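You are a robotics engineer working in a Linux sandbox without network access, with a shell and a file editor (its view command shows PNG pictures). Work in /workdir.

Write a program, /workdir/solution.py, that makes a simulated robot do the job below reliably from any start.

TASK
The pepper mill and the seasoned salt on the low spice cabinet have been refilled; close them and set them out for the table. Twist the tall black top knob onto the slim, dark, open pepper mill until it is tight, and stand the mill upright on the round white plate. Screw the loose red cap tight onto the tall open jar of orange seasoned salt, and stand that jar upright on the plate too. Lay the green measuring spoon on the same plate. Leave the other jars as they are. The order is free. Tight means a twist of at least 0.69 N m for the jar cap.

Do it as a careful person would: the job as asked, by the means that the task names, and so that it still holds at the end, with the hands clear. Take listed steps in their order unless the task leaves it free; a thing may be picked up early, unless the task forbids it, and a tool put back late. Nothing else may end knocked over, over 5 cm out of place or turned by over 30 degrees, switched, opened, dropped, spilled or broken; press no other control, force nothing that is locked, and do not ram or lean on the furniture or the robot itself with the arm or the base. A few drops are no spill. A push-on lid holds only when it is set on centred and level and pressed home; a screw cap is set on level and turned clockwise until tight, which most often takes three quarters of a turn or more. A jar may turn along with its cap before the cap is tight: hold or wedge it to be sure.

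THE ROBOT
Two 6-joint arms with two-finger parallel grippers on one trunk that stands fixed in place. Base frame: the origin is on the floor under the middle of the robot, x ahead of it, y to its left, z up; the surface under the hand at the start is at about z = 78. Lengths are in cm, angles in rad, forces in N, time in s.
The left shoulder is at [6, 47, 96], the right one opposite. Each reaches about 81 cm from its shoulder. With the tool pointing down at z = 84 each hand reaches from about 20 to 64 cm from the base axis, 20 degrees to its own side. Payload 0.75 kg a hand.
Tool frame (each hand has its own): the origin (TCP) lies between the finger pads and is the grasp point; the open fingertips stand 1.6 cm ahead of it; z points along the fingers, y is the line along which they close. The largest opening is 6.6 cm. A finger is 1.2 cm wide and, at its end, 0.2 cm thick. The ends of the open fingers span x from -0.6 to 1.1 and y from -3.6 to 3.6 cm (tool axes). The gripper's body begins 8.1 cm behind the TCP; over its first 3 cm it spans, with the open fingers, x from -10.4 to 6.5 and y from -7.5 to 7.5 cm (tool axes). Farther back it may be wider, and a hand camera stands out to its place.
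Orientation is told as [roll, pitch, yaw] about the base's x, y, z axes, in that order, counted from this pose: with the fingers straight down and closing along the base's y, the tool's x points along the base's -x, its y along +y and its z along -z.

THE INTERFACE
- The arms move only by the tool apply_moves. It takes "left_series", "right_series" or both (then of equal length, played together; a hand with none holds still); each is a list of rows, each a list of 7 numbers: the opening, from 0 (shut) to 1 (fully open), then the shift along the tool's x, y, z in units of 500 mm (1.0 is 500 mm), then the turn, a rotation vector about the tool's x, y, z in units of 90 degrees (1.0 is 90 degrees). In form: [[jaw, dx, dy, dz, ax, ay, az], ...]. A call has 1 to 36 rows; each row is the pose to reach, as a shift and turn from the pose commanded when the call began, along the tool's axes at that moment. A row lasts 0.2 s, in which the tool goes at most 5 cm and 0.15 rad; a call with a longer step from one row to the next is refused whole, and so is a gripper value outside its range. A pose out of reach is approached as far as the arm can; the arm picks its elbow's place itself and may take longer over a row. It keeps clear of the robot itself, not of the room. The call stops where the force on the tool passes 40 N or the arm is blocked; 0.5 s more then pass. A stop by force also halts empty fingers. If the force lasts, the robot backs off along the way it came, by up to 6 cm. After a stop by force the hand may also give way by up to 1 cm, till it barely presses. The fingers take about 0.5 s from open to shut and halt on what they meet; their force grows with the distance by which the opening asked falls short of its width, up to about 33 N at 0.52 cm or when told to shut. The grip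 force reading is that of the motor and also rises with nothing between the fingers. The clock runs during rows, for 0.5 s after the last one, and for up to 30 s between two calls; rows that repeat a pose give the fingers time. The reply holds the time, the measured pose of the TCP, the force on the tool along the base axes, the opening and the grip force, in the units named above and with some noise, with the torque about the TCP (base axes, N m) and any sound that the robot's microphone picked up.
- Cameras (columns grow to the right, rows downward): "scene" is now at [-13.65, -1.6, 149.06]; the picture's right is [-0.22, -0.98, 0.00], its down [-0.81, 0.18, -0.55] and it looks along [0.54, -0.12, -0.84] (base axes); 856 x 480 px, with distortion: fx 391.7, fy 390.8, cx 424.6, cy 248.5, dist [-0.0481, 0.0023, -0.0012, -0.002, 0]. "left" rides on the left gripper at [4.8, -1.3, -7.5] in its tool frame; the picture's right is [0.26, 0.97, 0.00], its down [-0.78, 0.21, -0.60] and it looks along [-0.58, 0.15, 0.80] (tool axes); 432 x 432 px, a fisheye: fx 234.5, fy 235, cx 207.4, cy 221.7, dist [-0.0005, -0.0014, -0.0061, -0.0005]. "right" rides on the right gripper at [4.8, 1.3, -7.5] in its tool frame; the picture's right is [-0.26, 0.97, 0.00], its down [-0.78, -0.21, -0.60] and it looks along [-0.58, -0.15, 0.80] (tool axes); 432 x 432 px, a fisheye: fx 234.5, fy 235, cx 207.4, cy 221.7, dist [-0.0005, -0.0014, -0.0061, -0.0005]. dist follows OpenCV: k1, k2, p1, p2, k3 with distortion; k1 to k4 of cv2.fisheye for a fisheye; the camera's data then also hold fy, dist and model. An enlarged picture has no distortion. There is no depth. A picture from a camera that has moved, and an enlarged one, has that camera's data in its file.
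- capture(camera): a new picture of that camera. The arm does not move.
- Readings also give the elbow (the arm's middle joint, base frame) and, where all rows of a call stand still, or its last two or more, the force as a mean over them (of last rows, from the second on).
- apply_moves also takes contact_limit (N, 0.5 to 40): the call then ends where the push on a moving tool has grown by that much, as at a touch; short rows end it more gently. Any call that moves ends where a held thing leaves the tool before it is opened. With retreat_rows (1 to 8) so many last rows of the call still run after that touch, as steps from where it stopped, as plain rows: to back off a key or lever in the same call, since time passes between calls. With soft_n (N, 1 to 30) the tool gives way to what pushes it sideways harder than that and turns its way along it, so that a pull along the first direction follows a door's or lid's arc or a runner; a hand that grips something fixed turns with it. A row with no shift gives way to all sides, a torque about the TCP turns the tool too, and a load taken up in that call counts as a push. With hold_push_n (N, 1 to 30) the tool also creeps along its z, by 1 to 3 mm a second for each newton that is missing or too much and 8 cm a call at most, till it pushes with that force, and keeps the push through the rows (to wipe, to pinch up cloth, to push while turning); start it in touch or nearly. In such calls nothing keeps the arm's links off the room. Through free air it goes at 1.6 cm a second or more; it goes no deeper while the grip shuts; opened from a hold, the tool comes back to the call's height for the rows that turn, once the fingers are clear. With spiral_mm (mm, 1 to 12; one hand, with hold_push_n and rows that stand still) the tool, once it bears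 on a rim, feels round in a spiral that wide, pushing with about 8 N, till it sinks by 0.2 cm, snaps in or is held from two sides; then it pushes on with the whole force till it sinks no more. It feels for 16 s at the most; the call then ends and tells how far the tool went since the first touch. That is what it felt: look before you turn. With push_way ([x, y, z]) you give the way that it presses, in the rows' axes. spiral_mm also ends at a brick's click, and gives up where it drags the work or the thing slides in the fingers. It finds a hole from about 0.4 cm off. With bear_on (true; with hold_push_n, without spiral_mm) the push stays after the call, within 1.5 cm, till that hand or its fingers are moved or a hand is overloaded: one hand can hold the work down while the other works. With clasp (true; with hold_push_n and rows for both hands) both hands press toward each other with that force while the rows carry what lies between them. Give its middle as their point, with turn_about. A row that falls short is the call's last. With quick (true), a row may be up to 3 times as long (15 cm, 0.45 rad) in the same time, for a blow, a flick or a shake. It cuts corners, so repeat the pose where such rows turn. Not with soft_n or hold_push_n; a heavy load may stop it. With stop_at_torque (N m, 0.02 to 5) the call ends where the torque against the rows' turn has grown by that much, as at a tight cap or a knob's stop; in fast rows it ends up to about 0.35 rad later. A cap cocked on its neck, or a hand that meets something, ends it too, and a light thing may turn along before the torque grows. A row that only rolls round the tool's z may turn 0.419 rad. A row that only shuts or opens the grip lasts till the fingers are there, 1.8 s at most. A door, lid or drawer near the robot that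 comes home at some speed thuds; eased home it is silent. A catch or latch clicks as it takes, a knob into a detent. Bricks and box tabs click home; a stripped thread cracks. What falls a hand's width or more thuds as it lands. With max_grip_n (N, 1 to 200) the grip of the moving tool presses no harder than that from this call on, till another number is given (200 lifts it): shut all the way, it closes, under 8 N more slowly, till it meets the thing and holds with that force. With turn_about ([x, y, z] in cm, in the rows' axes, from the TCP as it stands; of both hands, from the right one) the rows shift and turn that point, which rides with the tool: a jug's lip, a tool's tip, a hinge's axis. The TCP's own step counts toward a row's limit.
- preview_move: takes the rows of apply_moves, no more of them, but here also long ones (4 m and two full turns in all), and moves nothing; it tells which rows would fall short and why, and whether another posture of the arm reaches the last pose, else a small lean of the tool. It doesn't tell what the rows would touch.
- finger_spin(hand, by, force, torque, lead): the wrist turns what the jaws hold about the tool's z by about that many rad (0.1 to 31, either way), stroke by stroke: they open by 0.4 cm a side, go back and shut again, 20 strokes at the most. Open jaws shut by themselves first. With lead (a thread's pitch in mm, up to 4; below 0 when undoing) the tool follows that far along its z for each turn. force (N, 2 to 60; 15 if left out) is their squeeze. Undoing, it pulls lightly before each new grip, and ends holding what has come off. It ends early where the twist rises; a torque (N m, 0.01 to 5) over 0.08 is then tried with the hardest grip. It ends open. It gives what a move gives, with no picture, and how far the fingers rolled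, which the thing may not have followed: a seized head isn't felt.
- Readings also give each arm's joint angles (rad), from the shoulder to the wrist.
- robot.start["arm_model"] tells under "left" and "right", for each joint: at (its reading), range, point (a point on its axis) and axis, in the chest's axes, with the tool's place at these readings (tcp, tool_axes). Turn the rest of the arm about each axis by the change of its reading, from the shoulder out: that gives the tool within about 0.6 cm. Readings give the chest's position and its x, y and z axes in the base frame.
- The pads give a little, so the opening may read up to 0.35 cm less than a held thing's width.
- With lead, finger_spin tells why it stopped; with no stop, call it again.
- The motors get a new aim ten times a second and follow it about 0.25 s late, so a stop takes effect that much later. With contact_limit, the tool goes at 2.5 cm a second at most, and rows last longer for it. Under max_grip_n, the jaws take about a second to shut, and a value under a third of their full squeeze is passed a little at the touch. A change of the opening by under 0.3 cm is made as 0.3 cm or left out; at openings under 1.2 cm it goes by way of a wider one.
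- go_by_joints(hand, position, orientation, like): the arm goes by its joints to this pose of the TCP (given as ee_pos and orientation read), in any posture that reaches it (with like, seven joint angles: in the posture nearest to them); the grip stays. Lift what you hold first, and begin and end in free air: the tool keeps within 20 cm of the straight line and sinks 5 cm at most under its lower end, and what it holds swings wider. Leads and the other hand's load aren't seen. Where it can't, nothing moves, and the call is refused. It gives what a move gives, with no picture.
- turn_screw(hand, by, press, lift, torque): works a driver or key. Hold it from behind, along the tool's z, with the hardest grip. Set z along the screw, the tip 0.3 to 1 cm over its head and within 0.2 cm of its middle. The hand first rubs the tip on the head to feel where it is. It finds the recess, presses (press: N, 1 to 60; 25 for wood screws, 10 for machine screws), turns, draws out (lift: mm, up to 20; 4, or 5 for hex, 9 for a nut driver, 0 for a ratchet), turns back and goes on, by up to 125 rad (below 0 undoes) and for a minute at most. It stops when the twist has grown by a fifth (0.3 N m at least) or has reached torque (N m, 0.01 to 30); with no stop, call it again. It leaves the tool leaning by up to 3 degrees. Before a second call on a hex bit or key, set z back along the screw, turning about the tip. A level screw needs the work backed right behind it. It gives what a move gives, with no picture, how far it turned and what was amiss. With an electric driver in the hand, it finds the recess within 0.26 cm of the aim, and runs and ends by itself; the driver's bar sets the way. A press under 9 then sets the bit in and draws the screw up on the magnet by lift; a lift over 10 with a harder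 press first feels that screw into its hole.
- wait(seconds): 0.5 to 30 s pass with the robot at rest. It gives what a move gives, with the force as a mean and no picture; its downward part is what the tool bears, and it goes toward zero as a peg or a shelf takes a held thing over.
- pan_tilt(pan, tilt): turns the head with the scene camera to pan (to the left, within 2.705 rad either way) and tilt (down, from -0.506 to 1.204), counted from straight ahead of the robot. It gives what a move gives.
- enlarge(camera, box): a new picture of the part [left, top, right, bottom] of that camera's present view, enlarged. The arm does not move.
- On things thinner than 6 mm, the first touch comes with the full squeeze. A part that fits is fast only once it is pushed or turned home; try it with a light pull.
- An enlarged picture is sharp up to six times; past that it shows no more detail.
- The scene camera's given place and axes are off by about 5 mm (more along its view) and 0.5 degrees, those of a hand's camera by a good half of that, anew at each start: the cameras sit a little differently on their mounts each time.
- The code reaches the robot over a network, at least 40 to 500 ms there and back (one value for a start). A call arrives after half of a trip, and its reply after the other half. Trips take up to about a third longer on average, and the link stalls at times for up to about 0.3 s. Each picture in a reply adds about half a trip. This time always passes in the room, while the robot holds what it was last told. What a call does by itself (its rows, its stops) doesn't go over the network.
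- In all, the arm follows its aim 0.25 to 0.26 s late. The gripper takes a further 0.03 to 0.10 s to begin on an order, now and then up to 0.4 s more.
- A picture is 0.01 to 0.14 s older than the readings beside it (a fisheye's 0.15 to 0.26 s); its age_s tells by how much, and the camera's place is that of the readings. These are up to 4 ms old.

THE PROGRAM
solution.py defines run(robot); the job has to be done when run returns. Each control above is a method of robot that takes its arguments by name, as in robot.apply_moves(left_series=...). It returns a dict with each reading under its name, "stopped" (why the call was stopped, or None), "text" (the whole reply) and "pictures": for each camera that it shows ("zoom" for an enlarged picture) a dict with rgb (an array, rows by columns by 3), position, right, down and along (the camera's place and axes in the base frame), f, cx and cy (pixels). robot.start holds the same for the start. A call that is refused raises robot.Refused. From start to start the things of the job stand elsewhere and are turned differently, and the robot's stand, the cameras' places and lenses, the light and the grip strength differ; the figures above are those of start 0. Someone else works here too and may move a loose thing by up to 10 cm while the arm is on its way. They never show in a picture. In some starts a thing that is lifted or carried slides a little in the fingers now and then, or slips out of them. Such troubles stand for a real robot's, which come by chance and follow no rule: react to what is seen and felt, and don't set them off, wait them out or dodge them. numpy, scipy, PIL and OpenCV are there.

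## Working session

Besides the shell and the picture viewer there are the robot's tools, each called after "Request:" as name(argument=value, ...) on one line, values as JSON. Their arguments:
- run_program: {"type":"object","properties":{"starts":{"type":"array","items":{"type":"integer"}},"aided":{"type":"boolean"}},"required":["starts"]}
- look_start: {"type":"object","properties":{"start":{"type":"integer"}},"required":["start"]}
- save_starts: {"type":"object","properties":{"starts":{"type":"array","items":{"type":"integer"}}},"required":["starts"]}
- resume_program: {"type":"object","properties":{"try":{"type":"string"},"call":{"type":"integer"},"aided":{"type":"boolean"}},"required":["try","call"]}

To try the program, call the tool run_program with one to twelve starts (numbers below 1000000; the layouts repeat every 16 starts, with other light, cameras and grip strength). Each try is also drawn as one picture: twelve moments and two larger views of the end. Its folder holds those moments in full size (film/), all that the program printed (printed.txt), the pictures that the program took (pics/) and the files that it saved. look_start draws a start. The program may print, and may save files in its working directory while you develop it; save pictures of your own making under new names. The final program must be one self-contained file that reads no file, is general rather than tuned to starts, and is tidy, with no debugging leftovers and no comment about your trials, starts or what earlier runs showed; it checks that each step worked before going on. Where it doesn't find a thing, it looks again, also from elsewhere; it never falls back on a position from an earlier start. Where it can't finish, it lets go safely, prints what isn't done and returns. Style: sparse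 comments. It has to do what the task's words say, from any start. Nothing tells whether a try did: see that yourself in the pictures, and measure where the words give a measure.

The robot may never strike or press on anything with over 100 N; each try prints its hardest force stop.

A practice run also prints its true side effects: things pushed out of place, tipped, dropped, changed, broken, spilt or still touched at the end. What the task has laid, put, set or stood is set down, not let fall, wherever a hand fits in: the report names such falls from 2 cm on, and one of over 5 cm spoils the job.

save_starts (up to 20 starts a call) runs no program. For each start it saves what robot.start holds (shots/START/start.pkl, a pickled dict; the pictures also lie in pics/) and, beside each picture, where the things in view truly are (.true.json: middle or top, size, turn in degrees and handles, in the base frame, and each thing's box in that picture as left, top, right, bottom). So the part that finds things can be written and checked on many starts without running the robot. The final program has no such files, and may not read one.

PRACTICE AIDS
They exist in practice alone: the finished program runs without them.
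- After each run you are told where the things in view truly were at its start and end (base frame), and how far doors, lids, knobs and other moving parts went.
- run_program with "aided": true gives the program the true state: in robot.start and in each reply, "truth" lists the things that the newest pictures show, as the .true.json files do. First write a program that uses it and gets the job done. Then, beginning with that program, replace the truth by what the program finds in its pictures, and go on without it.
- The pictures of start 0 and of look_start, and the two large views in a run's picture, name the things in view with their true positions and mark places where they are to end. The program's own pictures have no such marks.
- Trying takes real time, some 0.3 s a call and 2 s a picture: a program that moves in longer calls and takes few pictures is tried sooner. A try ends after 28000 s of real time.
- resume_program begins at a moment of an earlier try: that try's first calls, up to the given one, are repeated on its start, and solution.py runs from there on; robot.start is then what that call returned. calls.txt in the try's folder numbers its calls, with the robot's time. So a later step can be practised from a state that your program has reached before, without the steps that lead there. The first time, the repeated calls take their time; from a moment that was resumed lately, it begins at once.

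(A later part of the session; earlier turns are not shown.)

Request:
run_program(starts=[0,1,3,4,5,7,9,10,11,13], aided=true)

```text
start 0: the program ran to its end; ended at 833 s after 462 calls; force stops 0; side effects: none; picture: runs/025_start0/film.png
truly, at the start (base frame, cm): peppercorns jar middle [32.3, 0.2, 84.2], turned -82.0 degrees; dinner plate middle [51.0, 0.0, 79.2], turned -90.0 degrees; seasoned salt jar middle [31.8, 8.7, 86.4], turned 114.0 degrees; teaspoon measure middle [26.4, -23.1, 78.4], turned -17.0 degrees; jar cap middle [45.0, -22.0, 93.5], turned -72.0 degrees; jar cap middle [27.0, 2.0, 79.8], turned -90.0 degrees; spray cap middle [27.0, -34.0, 97.0], turned -75.0 degrees; jar cap middle [28.0, 17.0, 79.1], turned -90.0 degrees; meat tenderizer jar middle [45.0, -22.0, 86.1], turned -72.0 degrees; cooking spray can middle [27.0, -34.0, 88.0], turned -75.0 degrees; jar cap middle [53.0, -25.4, 94.5], turned -72.0 degrees; jar cap middle [43.0, -36.8, 97.0], turned -72.0 degrees; jar cap middle [30.0, -38.9, 89.5], turned -72.0 degrees; ranch mix box middle [62.1, -18.4, 103.3], turned -90.0 degrees; minced onion jar middle [53.0, -25.4, 86.6], turned -72.0 degrees; garlic powder jar middle [63.7, -13.8, 105.6], turned -57.0 degrees
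truly, at the end (base frame, cm): peppercorns jar middle [54.6, -3.7, 84.8], turned -132.0 degrees; dinner plate middle [51.0, 0.0, 79.2], turned -90.0 degrees; seasoned salt jar middle [48.2, 3.0, 87.0], turned 97.0 degrees; teaspoon measure middle [51.1, -1.1, 79.0], turned 46.0 degrees; spray cap middle [27.0, -34.0, 97.0], turned -75.0 degrees; jar cap middle [30.0, -38.9, 89.5], turned -72.0 degrees; cooking spray can middle [27.0, -34.0, 88.0], turned -75.0 degrees; jar cap middle [43.0, -36.8, 97.0], turned -72.0 degrees; jar cap middle [33.0, -43.0, 85.7], turned -72.0 degrees; popcorn salt jar middle [30.0, -38.9, 84.1], turned -72.0 degrees; jar cap middle [45.0, -22.0, 93.5], turned -72.0 degrees; steak seasoning jar middle [43.0, -36.8, 87.9], turned -72.0 degrees; white pepper jar middle [33.0, -43.0, 82.1], turned -72.0 degrees; jar cap middle [53.0, -40.9, 96.5], turned -72.0 degrees; jar cap middle [53.0, -25.4, 94.5], turned -72.0 degrees; meat tenderizer jar middle [45.0, -22.0, 86.1], turned -72.0 degrees
truly, parts that move: wide spice cabinet drawer slides from 0 (shut) to 300 (open) mm: 0 at the start, 0 to 0 on the way, 0 at the end
forced drop spoon 14.0
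the spoon slipped out of the right hand

start 1: the program ran to its end; ended at 965 s after 544 calls; force stops 0; side effects: none; picture: runs/025_start1/film.png
truly, at the start (base frame, cm): peppercorns jar middle [32.7, -7.7, 84.2], turned -25.0 degrees; dinner plate middle [51.0, -5.0, 79.2], turned -90.0 degrees; seasoned salt jar middle [29.0, 4.6, 86.4], turned -95.0 degrees; teaspoon measure middle [26.0, -23.1, 78.4], turned -66.0 degrees; jar cap middle [45.0, -27.0, 93.5], turned -72.0 degrees; spray cap middle [27.0, -39.0, 97.0], turned -75.0 degrees; jar cap middle [28.0, 12.0, 79.1], turned -90.0 degrees; meat tenderizer jar middle [45.0, -27.0, 86.1], turned -72.0 degrees; jar cap middle [27.0, -3.0, 79.8], turned -90.0 degrees; jar cap middle [53.0, -30.4, 94.5], turned -72.0 degrees; jar cap middle [43.0, -41.8, 97.0], turned -72.0 degrees; cooking spray can middle [27.0, -39.0, 88.0], turned -75.0 degrees; jar cap middle [30.0, -43.9, 89.5], turned -72.0 degrees; ranch mix box middle [62.1, -23.3, 103.3], turned -90.0 degrees; minced onion jar middle [53.0, -30.4, 86.6], turned -72.0 degrees; garlic powder jar middle [63.7, -18.7, 105.6], turned -57.0 degrees
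truly, at the end (base frame, cm): peppercorns jar middle [52.2, -9.8, 84.8], turned -62.0 degrees; dinner plate middle [51.0, -5.0, 79.2], turned -90.0 degrees; seasoned salt jar middle [48.3, -1.8, 87.0], turned -112.0 degrees; teaspoon measure middle [51.0, -6.3, 79.0], turned -138.0 degrees; spray cap middle [27.0, -39.0, 97.0], turned -75.0 degrees; jar cap middle [30.0, -43.9, 89.5], turned -72.0 degrees; cooking spray can middle [27.0, -39.0, 88.0], turned -75.0 degrees; jar cap middle [43.0, -41.8, 97.0], turned -72.0 degrees; jar cap middle [45.0, -27.0, 93.5], turned -72.0 degrees; popcorn salt jar middle [30.0, -43.9, 84.1], turned -72.0 degrees; jar cap middle [33.0, -48.0, 85.7], turned -72.0 degrees; steak seasoning jar middle [43.0, -41.8, 87.9], turned -72.0 degrees; white pepper jar middle [33.0, -48.0, 82.1], turned -72.0 degrees; jar cap middle [53.0, -30.4, 94.5], turned -72.0 degrees; meat tenderizer jar middle [45.0, -27.0, 86.1], turned -72.0 degrees; jar cap middle [53.0, -45.9, 96.5], turned -72.0 degrees
truly, parts that move: wide spice cabinet drawer slides from 0 (shut) to 300 (open) mm: 0 at the start, 0 to 0 on the way, 0 at the end
forced drop knob 9.0
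the knob slipped out of the right hand

start 3: the program ran to its end; ended at 696 s after 446 calls; force stops 0; side effects: none; picture: runs/025_start3/film.png
truly, at the start (base frame, cm): peppercorns jar middle [30.9, -11.2, 84.2], turned 136.0 degrees; dinner plate middle [51.0, -5.0, 79.2], turned -90.0 degrees; seasoned salt jar middle [39.5, 16.6, 86.4], turned 4.0 degrees; teaspoon measure middle [30.2, -29.3, 78.4], turned 177.0 degrees; jar cap middle [28.0, 12.0, 79.1], turned -90.0 degrees; jar cap middle [45.0, -27.0, 93.5], turned -72.0 degrees; jar cap middle [27.0, -3.0, 79.8], turned -90.0 degrees; spray cap middle [27.0, -39.0, 97.0], turned -75.0 degrees; celery salt jar middle [63.7, 0.0, 106.0], turned -45.0 degrees; jar cap middle [63.7, 0.0, 111.1], turned -45.0 degrees; meat tenderizer jar middle [45.0, -27.0, 86.1], turned -72.0 degrees; onion salt jar middle [63.7, 5.1, 120.5], turned -52.0 degrees; jar cap middle [53.0, -30.4, 94.5], turned -72.0 degrees; bay leaves jar middle [63.7, -5.6, 106.0], turned -48.0 degrees; jar cap middle [63.7, -5.6, 111.0], turned -48.0 degrees; garlic pepper jar middle [63.4, -0.4, 121.4], turned -58.0 degrees
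truly, at the end (base frame, cm): peppercorns jar middle [32.7, -16.8, 84.2], turned 120.0 degrees; dinner plate middle [51.0, -5.0, 79.2], turned -90.0 degrees; seasoned salt jar middle [48.2, -2.0, 87.0], turned 19.0 degrees; teaspoon measure middle [50.8, -6.3, 79.0], turned 43.0 degrees; spray cap middle [27.0, -39.0, 97.0], turned -75.0 degrees; jar cap middle [30.0, -43.9, 89.5], turned -72.0 degrees; cooking spray can middle [27.0, -39.0, 88.0], turned -75.0 degrees; jar cap middle [43.0, -41.8, 97.0], turned -72.0 degrees; jar cap middle [45.0, -27.0, 93.5], turned -72.0 degrees; popcorn salt jar middle [30.0, -43.9, 84.1], turned -72.0 degrees; steak seasoning jar middle [43.0, -41.8, 87.9], turned -72.0 degrees; jar cap middle [53.0, -30.4, 94.5], turned -72.0 degrees; meat tenderizer jar middle [45.0, -27.0, 86.1], turned -72.0 degrees; jar cap middle [53.0, -45.9, 96.5], turned -72.0 degrees; minced onion jar middle [53.0, -30.4, 86.6], turned -72.0 degrees; parmesan jar middle [53.0, -45.9, 87.6], turned -72.0 degrees
truly, parts that move: wide spice cabinet drawer slides from 0 (shut) to 300 (open) mm: 0 at the start, 0 to 0 on the way, 0 at the end
forced drop knob 9.0
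the knob slipped out of the right hand
no way to go on
no way to go on
no way to go on
not done: put the top on the pepper mill
not done: tighten the top of the pepper mill
not done: stand the pepper mill on the plate

start 4: the program ran to its end; ended at 647 s after 411 calls; force stops 0; side effects: none; picture: runs/025_start4/film.png
truly, at the start (base frame, cm): peppercorns jar middle [25.9, -10.2, 84.2], turned 71.0 degrees; dinner plate middle [51.0, -5.0, 79.2], turned -90.0 degrees; seasoned salt jar middle [40.2, 13.9, 86.4], turned 32.0 degrees; teaspoon measure middle [24.6, -24.9, 78.4], turned 100.0 degrees; jar cap middle [45.0, -27.0, 93.5], turned -72.0 degrees; meat tenderizer jar middle [45.0, -27.0, 86.1], turned -72.0 degrees; spray cap middle [27.0, -39.0, 97.0], turned -75.0 degrees; jar cap middle [53.0, -30.4, 94.5], turned -72.0 degrees; jar cap middle [27.0, -3.0, 79.8], turned -90.0 degrees; jar cap middle [43.0, -41.8, 97.0], turned -72.0 degrees; ranch mix box middle [62.1, -23.3, 103.3], turned -90.0 degrees; jar cap middle [28.0, 12.0, 79.1], turned -90.0 degrees; garlic powder jar middle [63.7, -18.7, 105.6], turned -57.0 degrees; jar cap middle [63.7, -18.7, 110.3], turned -57.0 degrees; cooking spray can middle [27.0, -39.0, 88.0], turned -75.0 degrees; bay leaves jar middle [63.7, -5.6, 106.0], turned -48.0 degrees
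truly, at the end (base frame, cm): peppercorns jar middle [52.3, -9.8, 84.8], turned 17.0 degrees; dinner plate middle [51.0, -5.0, 79.2], turned -90.0 degrees; seasoned salt jar middle [48.2, -2.2, 87.0], turned -82.0 degrees; teaspoon measure middle [50.9, -6.2, 79.0], turned -136.0 degrees; spray cap middle [27.0, -39.0, 97.0], turned -75.0 degrees; jar cap middle [30.0, -43.9, 89.5], turned -72.0 degrees; cooking spray can middle [27.0, -39.0, 88.0], turned -75.0 degrees; jar cap middle [43.0, -41.8, 97.0], turned -72.0 degrees; jar cap middle [45.0, -27.0, 93.5], turned -72.0 degrees; popcorn salt jar middle [30.0, -43.9, 84.1], turned -72.0 degrees; jar cap middle [33.0, -48.0, 85.7], turned -72.0 degrees; steak seasoning jar middle [43.0, -41.8, 87.9], turned -72.0 degrees; white pepper jar middle [33.0, -48.0, 82.1], turned -72.0 degrees; jar cap middle [53.0, -30.4, 94.5], turned -72.0 degrees; meat tenderizer jar middle [45.0, -27.0, 86.1], turned -72.0 degrees; jar cap middle [53.0, -45.9, 96.5], turned -72.0 degrees
truly, parts that move: wide spice cabinet drawer slides from 0 (shut) to 300 (open) mm: 0 at the start, 0 to 0 on the way, 0 at the end
forced drop salt jar 12.0
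the salt jar slipped out of the left hand

start 5: the program ran to its end; ended at 907 s after 455 calls; force stops 0; side effects: none; picture: runs/025_start5/film.png
truly, at the start (base frame, cm): peppercorns jar middle [33.5, -7.6, 84.2], turned 78.0 degrees; dinner plate middle [56.0, 0.0, 79.2], turned -90.0 degrees; seasoned salt jar middle [43.9, 20.8, 86.4], turned 95.0 degrees; teaspoon measure middle [40.0, -21.8, 78.4], turned -71.0 degrees; jar cap middle [32.0, 2.0, 79.8], turned -90.0 degrees; spray cap middle [32.0, -34.0, 97.0], turned -75.0 degrees; jar cap middle [50.0, -22.0, 93.5], turned -72.0 degrees; cooking spray can middle [32.0, -34.0, 88.0], turned -75.0 degrees; meat tenderizer jar middle [50.0, -22.0, 86.1], turned -72.0 degrees; jar cap middle [33.0, 17.0, 79.1], turned -90.0 degrees; jar cap middle [35.0, -38.9, 89.5], turned -72.0 degrees; jar cap middle [58.0, -25.4, 94.5], turned -72.0 degrees; jar cap middle [48.0, -36.8, 97.0], turned -72.0 degrees; popcorn salt jar middle [35.0, -38.9, 84.1], turned -72.0 degrees; steak seasoning jar middle [48.0, -36.8, 87.9], turned -72.0 degrees; minced onion jar middle [58.0, -25.4, 86.6], turned -72.0 degrees
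truly, at the end (base frame, cm): peppercorns jar middle [59.6, -3.4, 84.8], turned 81.0 degrees; dinner plate middle [56.0, 0.0, 79.2], turned -90.0 degrees; seasoned salt jar middle [53.2, 3.0, 87.0], turned 111.0 degrees; teaspoon measure middle [55.9, -1.1, 79.0], turned 44.0 degrees; spray cap middle [32.0, -34.0, 97.0], turned -75.0 degrees; jar cap middle [35.0, -38.9, 89.5], turned -72.0 degrees; cooking spray can middle [32.0, -34.0, 88.0], turned -75.0 degrees; jar cap middle [48.0, -36.8, 97.0], turned -72.0 degrees; popcorn salt jar middle [35.0, -38.9, 84.1], turned -72.0 degrees; jar cap middle [38.0, -43.0, 85.7], turned -72.0 degrees; white pepper jar middle [38.0, -43.0, 82.1], turned -72.0 degrees; jar cap middle [50.0, -22.0, 93.5], turned -72.0 degrees; steak seasoning jar middle [48.0, -36.8, 87.9], turned -72.0 degrees; jar cap middle [58.0, -40.9, 96.5], turned -72.0 degrees; meat tenderizer jar middle [50.0, -22.0, 86.1], turned -72.0 degrees; jar cap middle [58.0, -25.4, 94.5], turned -72.0 degrees
truly, parts that move: wide spice cabinet drawer slides from 0 (shut) to 300 (open) mm: 0 at the start, 0 to 0 on the way, 0 at the end
forced drop spoon 14.0
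the spoon slipped out of the right hand

start 7: the program ran to its end; ended at 2988 s after 883 calls; force stops 0; side effects: peppercorns/cap is still touched; picture: runs/025_start7/film.png
truly, at the start (base frame, cm): peppercorns jar middle [32.8, -12.0, 84.2], turned 169.0 degrees; dinner plate middle [52.7, 2.6, 79.2], turned 87.0 degrees; seasoned salt jar middle [32.2, 3.6, 86.4], turned 72.0 degrees; teaspoon measure middle [28.5, -28.2, 78.4], turned -151.0 degrees; jar cap middle [45.0, -27.0, 93.5], turned -72.0 degrees; spray cap middle [27.0, -39.0, 97.0], turned -75.0 degrees; jar cap middle [28.0, 12.0, 79.1], turned -90.0 degrees; meat tenderizer jar middle [45.0, -27.0, 86.1], turned -72.0 degrees; jar cap middle [27.0, -3.0, 79.8], turned -90.0 degrees; jar cap middle [53.0, -30.4, 94.5], turned -72.0 degrees; jar cap middle [43.0, -41.8, 97.0], turned -72.0 degrees; cooking spray can middle [27.0, -39.0, 88.0], turned -75.0 degrees; ranch mix box middle [62.1, -23.3, 103.3], turned -90.0 degrees; garlic powder jar middle [63.7, -18.7, 105.6], turned -57.0 degrees; jar cap middle [30.0, -43.9, 89.5], turned -72.0 degrees; minced onion jar middle [53.0, -30.4, 86.6], turned -72.0 degrees
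truly, at the end (base frame, cm): peppercorns jar middle [32.0, 0.4, 84.2], turned 167.0 degrees; dinner plate middle [52.7, 2.6, 79.2], turned 87.0 degrees; seasoned salt jar middle [49.9, 5.4, 87.0], turned 85.0 degrees; teaspoon measure middle [52.8, 1.5, 79.0], turned -134.0 degrees; spray cap middle [27.0, -39.0, 97.0], turned -75.0 degrees; jar cap middle [30.0, -43.9, 89.5], turned -72.0 degrees; cooking spray can middle [27.0, -39.0, 88.0], turned -75.0 degrees; jar cap middle [43.0, -41.8, 97.0], turned -72.0 degrees; jar cap middle [45.0, -27.0, 93.5], turned -72.0 degrees; popcorn salt jar middle [30.0, -43.9, 84.1], turned -72.0 degrees; steak seasoning jar middle [43.0, -41.8, 87.9], turned -72.0 degrees; white pepper jar middle [33.0, -48.0, 82.1], turned -72.0 degrees; jar cap middle [53.0, -30.4, 94.5], turned -72.0 degrees; meat tenderizer jar middle [45.0, -27.0, 86.1], turned -72.0 degrees; jar cap middle [53.0, -45.9, 96.5], turned -72.0 degrees; jar cap middle [19.0, -14.6, 79.3], turned -180.0 degrees
truly, parts that move: wide spice cabinet drawer slides from 0 (shut) to 300 (open) mm: 0 at the start, 0 to 0 on the way, 0 at the end
forced drop knob 9.0
the knob slipped out of the right hand
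no way to go on
no way to go on
no way to go on
not done: put the top on the pepper mill
not done: tighten the top of the pepper mill
not done: stand the pepper mill on the plate

start 9: the program ran to its end; ended at 793 s after 445 calls; force stops 0; side effects: none; picture: runs/025_start9/film.png
truly, at the start (base frame, cm): peppercorns jar middle [33.6, -12.0, 84.2], turned 63.0 degrees; dinner plate middle [51.0, -5.0, 79.2], turned -90.0 degrees; seasoned salt jar middle [29.2, 4.3, 86.4], turned -29.0 degrees; teaspoon measure middle [25.8, -12.7, 78.4], turned -70.0 degrees; jar cap middle [45.0, -27.0, 93.5], turned -72.0 degrees; spray cap middle [27.0, -39.0, 97.0], turned -75.0 degrees; jar cap middle [28.0, 12.0, 79.1], turned -90.0 degrees; jar cap middle [27.0, -3.0, 79.8], turned -90.0 degrees; meat tenderizer jar middle [45.0, -27.0, 86.1], turned -72.0 degrees; jar cap middle [53.0, -30.4, 94.5], turned -72.0 degrees; jar cap middle [43.0, -41.8, 97.0], turned -72.0 degrees; cooking spray can middle [27.0, -39.0, 88.0], turned -75.0 degrees; jar cap middle [30.0, -43.9, 89.5], turned -72.0 degrees; ranch mix box middle [62.1, -23.3, 103.3], turned -90.0 degrees; garlic powder jar middle [63.7, -18.7, 105.6], turned -57.0 degrees; jar cap middle [63.7, -18.7, 110.3], turned -57.0 degrees
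truly, at the end (base frame, cm): peppercorns jar middle [52.2, -9.6, 84.8], turned 29.0 degrees; dinner plate middle [50.8, -4.8, 79.2], turned -90.0 degrees; seasoned salt jar middle [48.3, -1.7, 87.0], turned -46.0 degrees; teaspoon measure middle [51.0, -5.9, 79.0], turned 43.0 degrees; spray cap middle [27.0, -39.0, 97.0], turned -75.0 degrees; jar cap middle [30.0, -43.9, 89.5], turned -72.0 degrees; cooking spray can middle [27.0, -39.0, 88.0], turned -75.0 degrees; jar cap middle [43.0, -41.8, 97.0], turned -72.0 degrees; jar cap middle [45.0, -27.0, 93.5], turned -72.0 degrees; popcorn salt jar middle [30.0, -43.9, 84.1], turned -72.0 degrees; jar cap middle [33.0, -48.0, 85.7], turned -72.0 degrees; steak seasoning jar middle [43.0, -41.8, 87.9], turned -72.0 degrees; white pepper jar middle [33.0, -48.0, 82.1], turned -72.0 degrees; jar cap middle [53.0, -30.4, 94.5], turned -72.0 degrees; meat tenderizer jar middle [45.0, -27.0, 86.1], turned -72.0 degrees; jar cap middle [53.0, -45.9, 96.5], turned -72.0 degrees
truly, parts that move: wide spice cabinet drawer slides from 0 (shut) to 300 (open) mm: 0 at the start, 0 to 0 on the way, 0 at the end
forced drop knob 3.0
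the knob slipped out of the right hand

start 10: the program ran to its end; ended at 619 s after 423 calls; force stops 0; side effects: peppercorns tipped; picture: runs/025_start10/film.png
truly, at the start (base frame, cm): peppercorns jar middle [27.2, -6.5, 84.2], turned -29.0 degrees; dinner plate middle [51.0, 0.0, 79.2], turned -90.0 degrees; seasoned salt jar middle [38.9, 18.1, 86.4], turned -93.0 degrees; teaspoon measure middle [32.5, -18.7, 78.4], turned -102.0 degrees; jar cap middle [45.0, -22.0, 93.5], turned -72.0 degrees; spray cap middle [27.0, -34.0, 97.0], turned -75.0 degrees; jar cap middle [28.0, 17.0, 79.1], turned -90.0 degrees; jar cap middle [27.0, 2.0, 79.8], turned -90.0 degrees; meat tenderizer jar middle [45.0, -22.0, 86.1], turned -72.0 degrees; cooking spray can middle [27.0, -34.0, 88.0], turned -75.0 degrees; jar cap middle [53.0, -25.4, 94.5], turned -72.0 degrees; jar cap middle [43.0, -36.8, 97.0], turned -72.0 degrees; jar cap middle [30.0, -38.9, 89.5], turned -72.0 degrees; celery salt jar middle [63.7, 5.0, 106.0], turned -45.0 degrees; jar cap middle [63.7, 5.0, 111.1], turned -45.0 degrees; onion salt jar middle [63.7, 10.1, 120.5], turned -52.0 degrees
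truly, at the end (base frame, cm): peppercorns jar middle [34.4, -12.1, 79.8], turned 54.0 degrees; dinner plate middle [51.0, 0.0, 79.2], turned -90.0 degrees; seasoned salt jar middle [48.2, 2.8, 87.0], turned -92.0 degrees; teaspoon measure middle [51.2, -1.1, 79.0], turned 46.0 degrees; spray cap middle [27.0, -34.0, 97.0], turned -75.0 degrees; jar cap middle [30.0, -38.9, 89.5], turned -72.0 degrees; cooking spray can middle [27.0, -34.0, 88.0], turned -75.0 degrees; jar cap middle [43.0, -36.8, 97.0], turned -72.0 degrees; jar cap middle [33.0, -43.0, 85.7], turned -72.0 degrees; popcorn salt jar middle [30.0, -38.9, 84.1], turned -72.0 degrees; jar cap middle [45.0, -22.0, 93.5], turned -72.0 degrees; steak seasoning jar middle [43.0, -36.8, 87.9], turned -72.0 degrees; white pepper jar middle [33.0, -43.0, 82.1], turned -72.0 degrees; jar cap middle [53.0, -40.9, 96.5], turned -72.0 degrees; jar cap middle [53.0, -25.4, 94.5], turned -72.0 degrees; meat tenderizer jar middle [45.0, -22.0, 86.1], turned -72.0 degrees
truly, parts that move: wide spice cabinet drawer slides from 0 (shut) to 300 (open) mm: 0 at the start, 0 to 0 on the way, 0 at the end
forced drop pepper mill 12.0
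the pepper mill slipped and was caught again
the pepper mill slipped out of the right hand
no way to go on
no way to go on
no way to go on
not done: stand the pepper mill on the plate

start 11: the program ran to its end; ended at 690 s after 421 calls; force stops 0; side effects: seasoned salt tipped; picture: runs/025_start11/film.png
truly, at the start (base frame, cm): peppercorns jar middle [23.5, -3.7, 84.2], turned 98.0 degrees; dinner plate middle [51.0, 0.0, 79.2], turned -90.0 degrees; seasoned salt jar middle [34.0, 10.0, 86.4], turned -90.0 degrees; teaspoon measure middle [24.9, -15.0, 78.3], turned -10.0 degrees; spray cap middle [27.0, -34.0, 97.0], turned -75.0 degrees; jar cap middle [28.0, 17.0, 79.1], turned -90.0 degrees; jar cap middle [45.0, -22.0, 93.5], turned -72.0 degrees; jar cap middle [27.0, 2.0, 79.8], turned -90.0 degrees; meat tenderizer jar middle [45.0, -22.0, 86.1], turned -72.0 degrees; jar cap middle [43.0, -36.8, 97.0], turned -72.0 degrees; cooking spray can middle [27.0, -34.0, 88.0], turned -75.0 degrees; jar cap middle [53.0, -25.4, 94.5], turned -72.0 degrees; celery salt jar middle [63.7, 5.0, 106.0], turned -45.0 degrees; jar cap middle [63.7, 5.0, 111.1], turned -45.0 degrees; jar cap middle [30.0, -38.9, 89.5], turned -72.0 degrees; onion salt jar middle [63.7, 10.1, 120.5], turned -52.0 degrees
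truly, at the end (base frame, cm): peppercorns jar middle [54.2, 4.4, 84.8], turned 51.0 degrees; dinner plate middle [51.0, 0.0, 79.2], turned -90.0 degrees; seasoned salt jar middle [46.0, 3.0, 82.3], turned -124.0 degrees; teaspoon measure middle [53.0, -3.1, 79.0], turned -122.0 degrees; spray cap middle [27.0, -34.0, 97.0], turned -75.0 degrees; jar cap middle [30.0, -38.9, 89.5], turned -72.0 degrees; cooking spray can middle [27.0, -34.0, 88.0], turned -75.0 degrees; jar cap middle [43.0, -36.8, 97.0], turned -72.0 degrees; jar cap middle [33.0, -43.0, 85.7], turned -72.0 degrees; popcorn salt jar middle [30.0, -38.9, 84.1], turned -72.0 degrees; jar cap middle [45.0, -22.0, 93.5], turned -72.0 degrees; steak seasoning jar middle [43.0, -36.8, 87.9], turned -72.0 degrees; white pepper jar middle [33.0, -43.0, 82.1], turned -72.0 degrees; jar cap middle [53.0, -40.9, 96.5], turned -72.0 degrees; jar cap middle [53.0, -25.4, 94.5], turned -72.0 degrees; meat tenderizer jar middle [45.0, -22.0, 86.1], turned -72.0 degrees
truly, parts that move: wide spice cabinet drawer slides from 0 (shut) to 300 (open) mm: 0 at the start, 0 to 0 on the way, 0 at the end
forced drop salt jar 12.0
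the salt jar slipped out of the right hand
no way to go on
no way to go on
no way to go on
not done: stand the salt jar on the plate

start 13: the program ran to its end; ended at 735 s after 433 calls; force stops 0; side effects: none; picture: runs/025_start13/film.png
truly, at the start (base frame, cm): peppercorns jar middle [34.1, -1.2, 84.2], turned 102.0 degrees; dinner plate middle [51.0, 0.0, 79.2], turned -90.0 degrees; seasoned salt jar middle [37.9, 20.1, 86.4], turned 167.0 degrees; teaspoon measure middle [34.6, -21.9, 78.4], turned 17.0 degrees; jar cap middle [45.0, -22.0, 93.5], turned -72.0 degrees; spray cap middle [27.0, -34.0, 97.0], turned -75.0 degrees; jar cap middle [27.0, 2.0, 79.8], turned -90.0 degrees; meat tenderizer jar middle [45.0, -22.0, 86.1], turned -72.0 degrees; jar cap middle [28.0, 17.0, 79.1], turned -90.0 degrees; jar cap middle [53.0, -25.4, 94.5], turned -72.0 degrees; cooking spray can middle [27.0, -34.0, 88.0], turned -75.0 degrees; jar cap middle [43.0, -36.8, 97.0], turned -72.0 degrees; onion salt jar middle [63.7, 10.1, 120.5], turned -52.0 degrees; jar cap middle [30.0, -38.9, 89.5], turned -72.0 degrees; ranch mix box middle [62.1, -18.3, 103.3], turned -90.0 degrees; garlic powder jar middle [63.7, -13.7, 105.6], turned -57.0 degrees
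truly, at the end (base frame, cm): peppercorns jar middle [54.8, -3.7, 84.8], turned 102.0 degrees; dinner plate middle [51.0, 0.0, 79.2], turned -90.0 degrees; seasoned salt jar middle [48.0, 3.0, 87.0], turned 152.0 degrees; teaspoon measure middle [51.1, -1.2, 79.0], turned 46.0 degrees; spray cap middle [27.0, -34.0, 97.0], turned -75.0 degrees; jar cap middle [30.0, -38.9, 89.5], turned -72.0 degrees; cooking spray can middle [27.0, -34.0, 88.0], turned -75.0 degrees; jar cap middle [43.0, -36.8, 97.0], turned -72.0 degrees; jar cap middle [33.0, -43.0, 85.7], turned -72.0 degrees; popcorn salt jar middle [30.0, -38.9, 84.1], turned -72.0 degrees; jar cap middle [45.0, -22.0, 93.5], turned -72.0 degrees; steak seasoning jar middle [43.0, -36.8, 87.9], turned -72.0 degrees; white pepper jar middle [33.0, -43.0, 82.1], turned -72.0 degrees; jar cap middle [53.0, -40.9, 96.5], turned -72.0 degrees; jar cap middle [53.0, -25.4, 94.5], turned -72.0 degrees; meat tenderizer jar middle [45.0, -22.0, 86.1], turned -72.0 degrees
forced drop pepper mill 3.0
the pepper mill slipped and was caught again
```

```bash
cd /workdir && for s in 3 7 10 11; do echo "=== $s"; grep -n -A28 'FORCED' runs/025_start$s/notes.txt | cut -c1-200; done
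```

```text
=== 3
22:FORCED DROP knob [29.63 -4.79 91.22] knob [26.5, -5.6, 79.7] yaw -42 tilt 90
23-TROUBLE 195.2 the knob slipped out of the right hand
24-  match knob [ 65.27 -27.84  78.  ] [ 0. -0.  1.] 0.26 0.32 36
25-  search knob [ 65.27 -27.84  78.  ] [ 0. -0.  1.] 0.58 True tracked 0.0
26-  match knob [ 65.27 -27.84  78.  ] [ 0. -0.  1.] 0.26 0.32 36
27-  search knob [ 65.27 -27.84  78.  ] [ 0. -0.  1.] 0.58 True tracked 0.0
28-  search knob [27.08 -4.47 79.72] [-0.67 -0.74  0.  ] 1.52 True tracked 0.0
29-STEP 207.3 lay spoon
30-grasp spoon right pitch 75 miss [-0.01 -0.08 -0.27] width 1.25 spoon [30.2, -29.4, 78.4] yaw 177 tilt 6
31-  grip spoon [-0.81 -0.07  2.1 ] change [ 0.   -0.07 -0.  ] turn [ 0. -0.  0.] 0.69 66
32-put spoon [50.15 -6.64 78.59] miss [ 0.03  0.02 -0.01] spoon [50.8, -6.3, 79.0] yaw 43 tilt 6
33-  -> spoon [50.8, -6.3, 79.0] yaw 43 tilt 6
34-  search salt jar [38.85 16.29 78.  ] [-0.  0.  1.] 1.15 True tracked 1.15
35-STEP 264.8 tighten salt jar
36-grasp salt jar right pitch 10 miss [ 0.04  0.06 -0.03] width 5.51 salt jar [39.5, 16.7, 86.4] yaw 4 tilt 0
37-  top [ 0.27 -0.29 15.13] 0.78 22
38-stroke 4.94 32.9 idle 0.04 red cap [39.4, 16.8, 94.3] yaw -59 tilt 1 | salt jar [39.5, 16.8, 86.4] yaw 4 tilt 1
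39-  -> True 262 [0.05 0.01 0.04 0.04 0.04 0.06 0.03 0.35 0.56 0.71 0.83 1.  ] red cap [39.6, 16.8, 94.0] yaw 43 tilt 0 | salt jar [39.6, 16.8, 86.4] yaw 4 tilt 0
40-STEP 354.6 stand salt jar
41-grasp salt jar left pitch 45 miss [ 0.06 -0.08  0.01] width 5.42 salt jar [39.7, 16.8, 86.4] yaw 4 tilt 0
42-  grip salt jar [ 7.8  -0.08  8.38] change [-0.08 -0.01  0.13] turn [ 0. -0. -0.] 0.71 90
43-  grip salt jar [ 7.78 -0.03  8.35] change [-0.1   0.04  0.1 ] turn [ 0. -0. -0.] 0.65 88
44-  grip salt jar [ 7.85 -0.08  8.41] change [-0.03 -0.01  0.16] turn [ 0. -0. -0.] 0.65 87
45-  grip salt jar [ 7.89 -0.09  8.39] change [ 0.01 -0.03  0.14] turn [ 0. -0. -0.] 0.73 88
46-  grip salt jar [ 7.92 -0.02  8.39] change [0.03 0.04 0.14] turn [ 0. -0. -0.] 0.74 87
47-  grip salt jar [ 7.88 -0.08  8.43] change [-0.   -0.02  0.18] turn [ 0. -0. -0.] 0.72 87
48-  grip salt jar [ 7.91 -0.12  8.43] change [ 0.02 -0.05  0.18] turn [ 0. -0. -0.] 0.74 87
49-  match knob [27.03 -4.48 79.77] [-0.69 -0.72  0.03] 0.29 0.44 4
50-put salt jar [47.53 -2.26 78.57] miss [ 0.01 -0.12 -0.18] salt jar [48.2, -1.9, 87.0] yaw 19 tilt 0
=== 7
22:FORCED DROP knob [24.89 -3.06 90.52] knob [19.1, -14.4, 79.3] yaw -180 tilt 90
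23-TROUBLE 230.3 the knob slipped out of the right hand
24-  match knob [ 45.47 -35.89  78.  ] [-0. -0.  1.] 0.29 0.44 36
25-  search knob [ 45.47 -35.89  78.  ] [-0. -0.  1.] 0.73 True tracked 0.0
26-  match knob [ 45.47 -35.89  78.  ] [-0. -0.  1.] 0.29 0.44 36
27-  search knob [ 45.47 -35.89  78.  ] [-0. -0.  1.] 0.73 True tracked 0.0
28-  match knob [ 63.53 -27.02  79.67] [-0.4  -0.92 -0.  ] 0.32 0.46 34
29-  search knob [ 63.53 -27.02  79.67] [-0.4  -0.92 -0.  ] 0.78 True tracked 0.0
30-  match knob [ 62.15 -30.39  79.65] [0.37 0.93 0.01] 0.31 0.49 34
31-  search knob [ 62.15 -30.39  79.65] [0.37 0.93 0.01] 0.8 True tracked 0.0
32-  match knob [ 46.06 -36.22  78.  ] [-0. -0.  1.] 0.32 0.31 50
33-  search knob [ 46.06 -36.22  78.  ] [-0. -0.  1.] 0.63 True tracked 0.0
34-  match knob [ 47.07 -34.8   79.79] [-0.55 -0.84  0.  ] 0.30 0.39 46
35-  search knob [ 47.07 -34.8   79.79] [-0.55 -0.84  0.  ] 0.69 True tracked 0.0
36-  match knob [ 44.93 -37.68  79.74] [0.53 0.85 0.01] 0.28 0.45 46
37-  search knob [ 44.93 -37.68  79.74] [0.53 0.85 0.01] 0.73 True tracked 0.0
38-  match knob [ 46.06 -36.22  78.  ] [-0. -0.  1.] 0.32 0.31 50
39-  search knob [ 46.06 -36.22  78.  ] [-0. -0.  1.] 0.63 True tracked 0.0
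40-  match knob [ 47.07 -34.8   79.79] [-0.55 -0.84  0.  ] 0.30 0.39 46
41-  search knob [ 47.07 -34.8   79.79] [-0.55 -0.84  0.  ] 0.69 True tracked 0.0
42-  match knob [ 44.93 -37.68  79.74] [0.53 0.85 0.01] 0.28 0.45 46
43-  search knob [ 44.93 -37.68  79.74] [0.53 0.85 0.01] 0.73 True tracked 0.0
44-  match knob [ 45.27 -35.93  78.  ] [ 0. -0.  1.] 0.31 0.30 89
45-  search knob [ 45.27 -35.93  78.  ] [ 0. -0.  1.] 0.61 True tracked 0.0
46-  match knob [ 55.71 -40.63  79.51] [-0.58  0.82  0.  ] 0.31 0.29 72
47-  search knob [ 55.71 -40.63  79.51] [-0.58  0.82  0.  ] 0.6 True tracked 0.0
48-  match knob [ 55.78 -40.61  79.53] [-0.63  0.78  0.  ] 0.32 0.26 72
49-  search knob [ 55.78 -40.61  79.53] [-0.63  0.78  0.  ] 0.58 True tracked 0.0
50-  match knob [ 45.29 -35.95  78.  ] [ 0. -0.  1.] 0.27 0.24 125
=== 10
46:FORCED DROP pepper mill [39.44 -6.27 91.75] pepper mill [36.9, -5.8, 84.3] yaw -64 tilt 11
47-TROUBLE 419.0 the pepper mill slipped and was caught again
48-  grip pepper mill [5.4  0.41 4.82] change [ 0.66  0.46 -0.55] turn [-0.  0.  0.] 0.13 104
49-  grip pepper mill [5.25 0.39 4.68] change [ 0.51  0.44 -0.69] turn [-0. -0.  0.] 0.14 103
50-  !! 424.2 apply_moves stopped in row 6 (right hand): the held thing left the tool; the commanded pose is now the measured one
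51-TROUBLE 425.4 the pepper mill slipped out of the right hand
52-  match pepper mill [ 33.55 -13.9   78.  ] [0. 0. 1.] 0.12 0.13 50
53-  search pepper mill [ 33.55 -13.9   78.  ] [0. 0. 1.] 0.0 True tracked 0.0
54-  match pepper mill [ 41.64 -33.59  78.  ] [-0. -0.  1.] 0.14 0.15 50
55-  search pepper mill [ 41.64 -33.59  78.  ] [-0. -0.  1.] 0.0 True tracked 0.0
56-  search pepper mill [30.   -8.67 79.75] [ 0.8  -0.6   0.01] 1.53 True tracked 0.0
57-STEP 438.9 tighten salt jar
58-grasp salt jar right pitch 10 miss [0.13 0.03 0.08] width 5.41 salt jar [38.7, 18.1, 86.4] yaw -93 tilt 0
59-  top [-0.08 -0.1  15.21] 0.80 30
60-stroke 4.84 33.0 idle 0.02 red cap [38.7, 18.1, 94.3] yaw 30 tilt 1 | salt jar [38.7, 18.2, 86.4] yaw -93 tilt 1
61-  -> True 264 [0.06 0.06 0.02 0.06 0.14 0.24 0.39 0.5  0.67 0.78 0.95 1.09] red cap [38.7, 18.2, 94.0] yaw 131 tilt 0 | salt jar [38.7, 18.2, 86.4] yaw -93 tilt 0
62-STEP 559.7 stand salt jar
63-grasp salt jar left pitch 60 miss [ 0.03 -0.12 -0.05] width 5.44 salt jar [38.8, 18.1, 86.4] yaw -93 tilt 0
64-  grip salt jar [ 5.69  0.08 10.06] change [0.06 0.08 0.12] turn [-0.  0.  0.] 0.79 84
65-  grip salt jar [ 5.64  0.02 10.06] change [0.01 0.03 0.11] turn [-0. -0.  0.] 0.78 89
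66-  grip salt jar [ 5.65 -0.03 10.01] change [ 0.01 -0.02  0.06] turn [-0. -0.  0.] 0.76 86
67-  grip salt jar [ 5.66  0.06 10.05] change [0.03 0.07 0.1 ] turn [-0.  0.  0.] 0.74 81
68-put salt jar [48.73  2.51 78.57] miss [-0.01 -0.08 -0.08] salt jar [48.2, 2.8, 87.0] yaw -92 tilt 0
69-  -> salt jar [48.2, 2.8, 87.0] yaw -92 tilt 0
70-make way None inf from 14.0
71-TROUBLE 602.4 no way to go on
72-  search plate [51.64 -0.46 78.  ] [-0. -0.  1.] 1.58 True tracked 0.0
73-  search salt jar [48.9   2.34 78.56] [-0.01  0.    1.  ] 1.73 True tracked 0.0
74-  match pepper mill [ 33.46 -13.9   78.  ] [0. 0. 1.] 0.14 0.18 50
=== 11
46:FORCED DROP salt jar [43.09  4.76 97.89] salt jar [46.0, 3.0, 82.3] yaw -124 tilt 98
47-TROUBLE 418.8 the salt jar slipped out of the right hand
48-  match salt jar [ 39.79 -37.33  78.  ] [-0. -0.  1.] 0.20 0.27 50
49-  search salt jar [ 39.79 -37.33  78.  ] [-0. -0.  1.] 0.0 True tracked 0.0
50-  match spoon [51.2  -1.93 78.59] [-0.02  0.02  1.  ] 0.00 0.00 48
51-  match spoon [53.34 -4.01 78.59] [-0.    0.01  1.  ] 0.33 0.32 48
52-  search spoon [53.34 -4.01 78.59] [-0.    0.01  1.  ] 0.66 True tracked 0.0
53-  match spoon [53.23 -4.06 78.57] [-0.  0.  1.] 0.34 0.32 48
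54-  search spoon [53.23 -4.06 78.57] [-0.  0.  1.] 0.66 True tracked 0.0
55-  match salt jar [ 39.95 -37.46  78.  ] [-0. -0.  1.] 0.20 0.27 50
56-  search salt jar [ 39.95 -37.46  78.  ] [-0. -0.  1.] 0.0 True tracked 0.0
57-  search salt jar [40.77  6.43 82.1 ] [ 0.8 -0.6 -0. ] 1.07 True tracked 0.0
58-  match spoon [51.2  -1.93 78.59] [-0.02  0.02  1.  ] -0.01 0.00 30
59-  search spoon [53.24 -4.   78.55] [-0.  0.  1.] 1.4 True tracked -0.0
60-make way ('pepper mill', 'right', array([32., 10., 78.])) 31.7 from 42.0
61-STEP 432.5 move pepper mill
62-grasp pepper mill right pitch 60 miss [ 0.18  0.03 -0.02] width 3.53 pepper mill [23.5, -3.6, 84.2] yaw 98 tilt 0
63-  grip pepper mill [3.42 0.09 6.38] change [-0.15  0.11  0.05] turn [-0. -0.  0.] 0.79 78
64-  grip pepper mill [3.39 0.09 6.38] change [-0.18  0.11  0.06] turn [ 0. -0. -0.] 0.79 77
65-  grip pepper mill [3.42 0.12 6.38] change [-0.14  0.13  0.06] turn [ 0. -0. -0.] 0.73 84
66-  grip pepper mill [3.32 0.1  6.33] change [-0.24  0.11  0.01] turn [ 0. -0. -0.] 0.84 75
67-  grip pepper mill [3.37 0.08 6.41] change [-0.19  0.09  0.09] turn [ 0. -0. -0.] 0.86 78
68-put pepper mill [32. 10. 78.] miss [0.06 0.05 0.05] pepper mill [31.6, 10.5, 84.2] yaw 110 tilt 1
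69-  -> pepper mill [31.7, 10.6, 84.2] yaw 110 tilt 0
70-  match salt jar [ 40.17 -37.64  78.  ] [-0. -0.  1.] 0.22 0.29 50
71-  search salt jar [ 40.17 -37.64  78.  ] [-0. -0.  1.] 0.0 True tracked 1.11
72-STEP 499.5 tighten pepper mill
73-grasp pepper mill right pitch 10 miss [-0.03 -0.01  0.03] width 3.55 pepper mill [31.6, 10.7, 84.2] yaw 110 tilt 0
74-  top [-0.37 -0.11  9.52] 0.61 36
```

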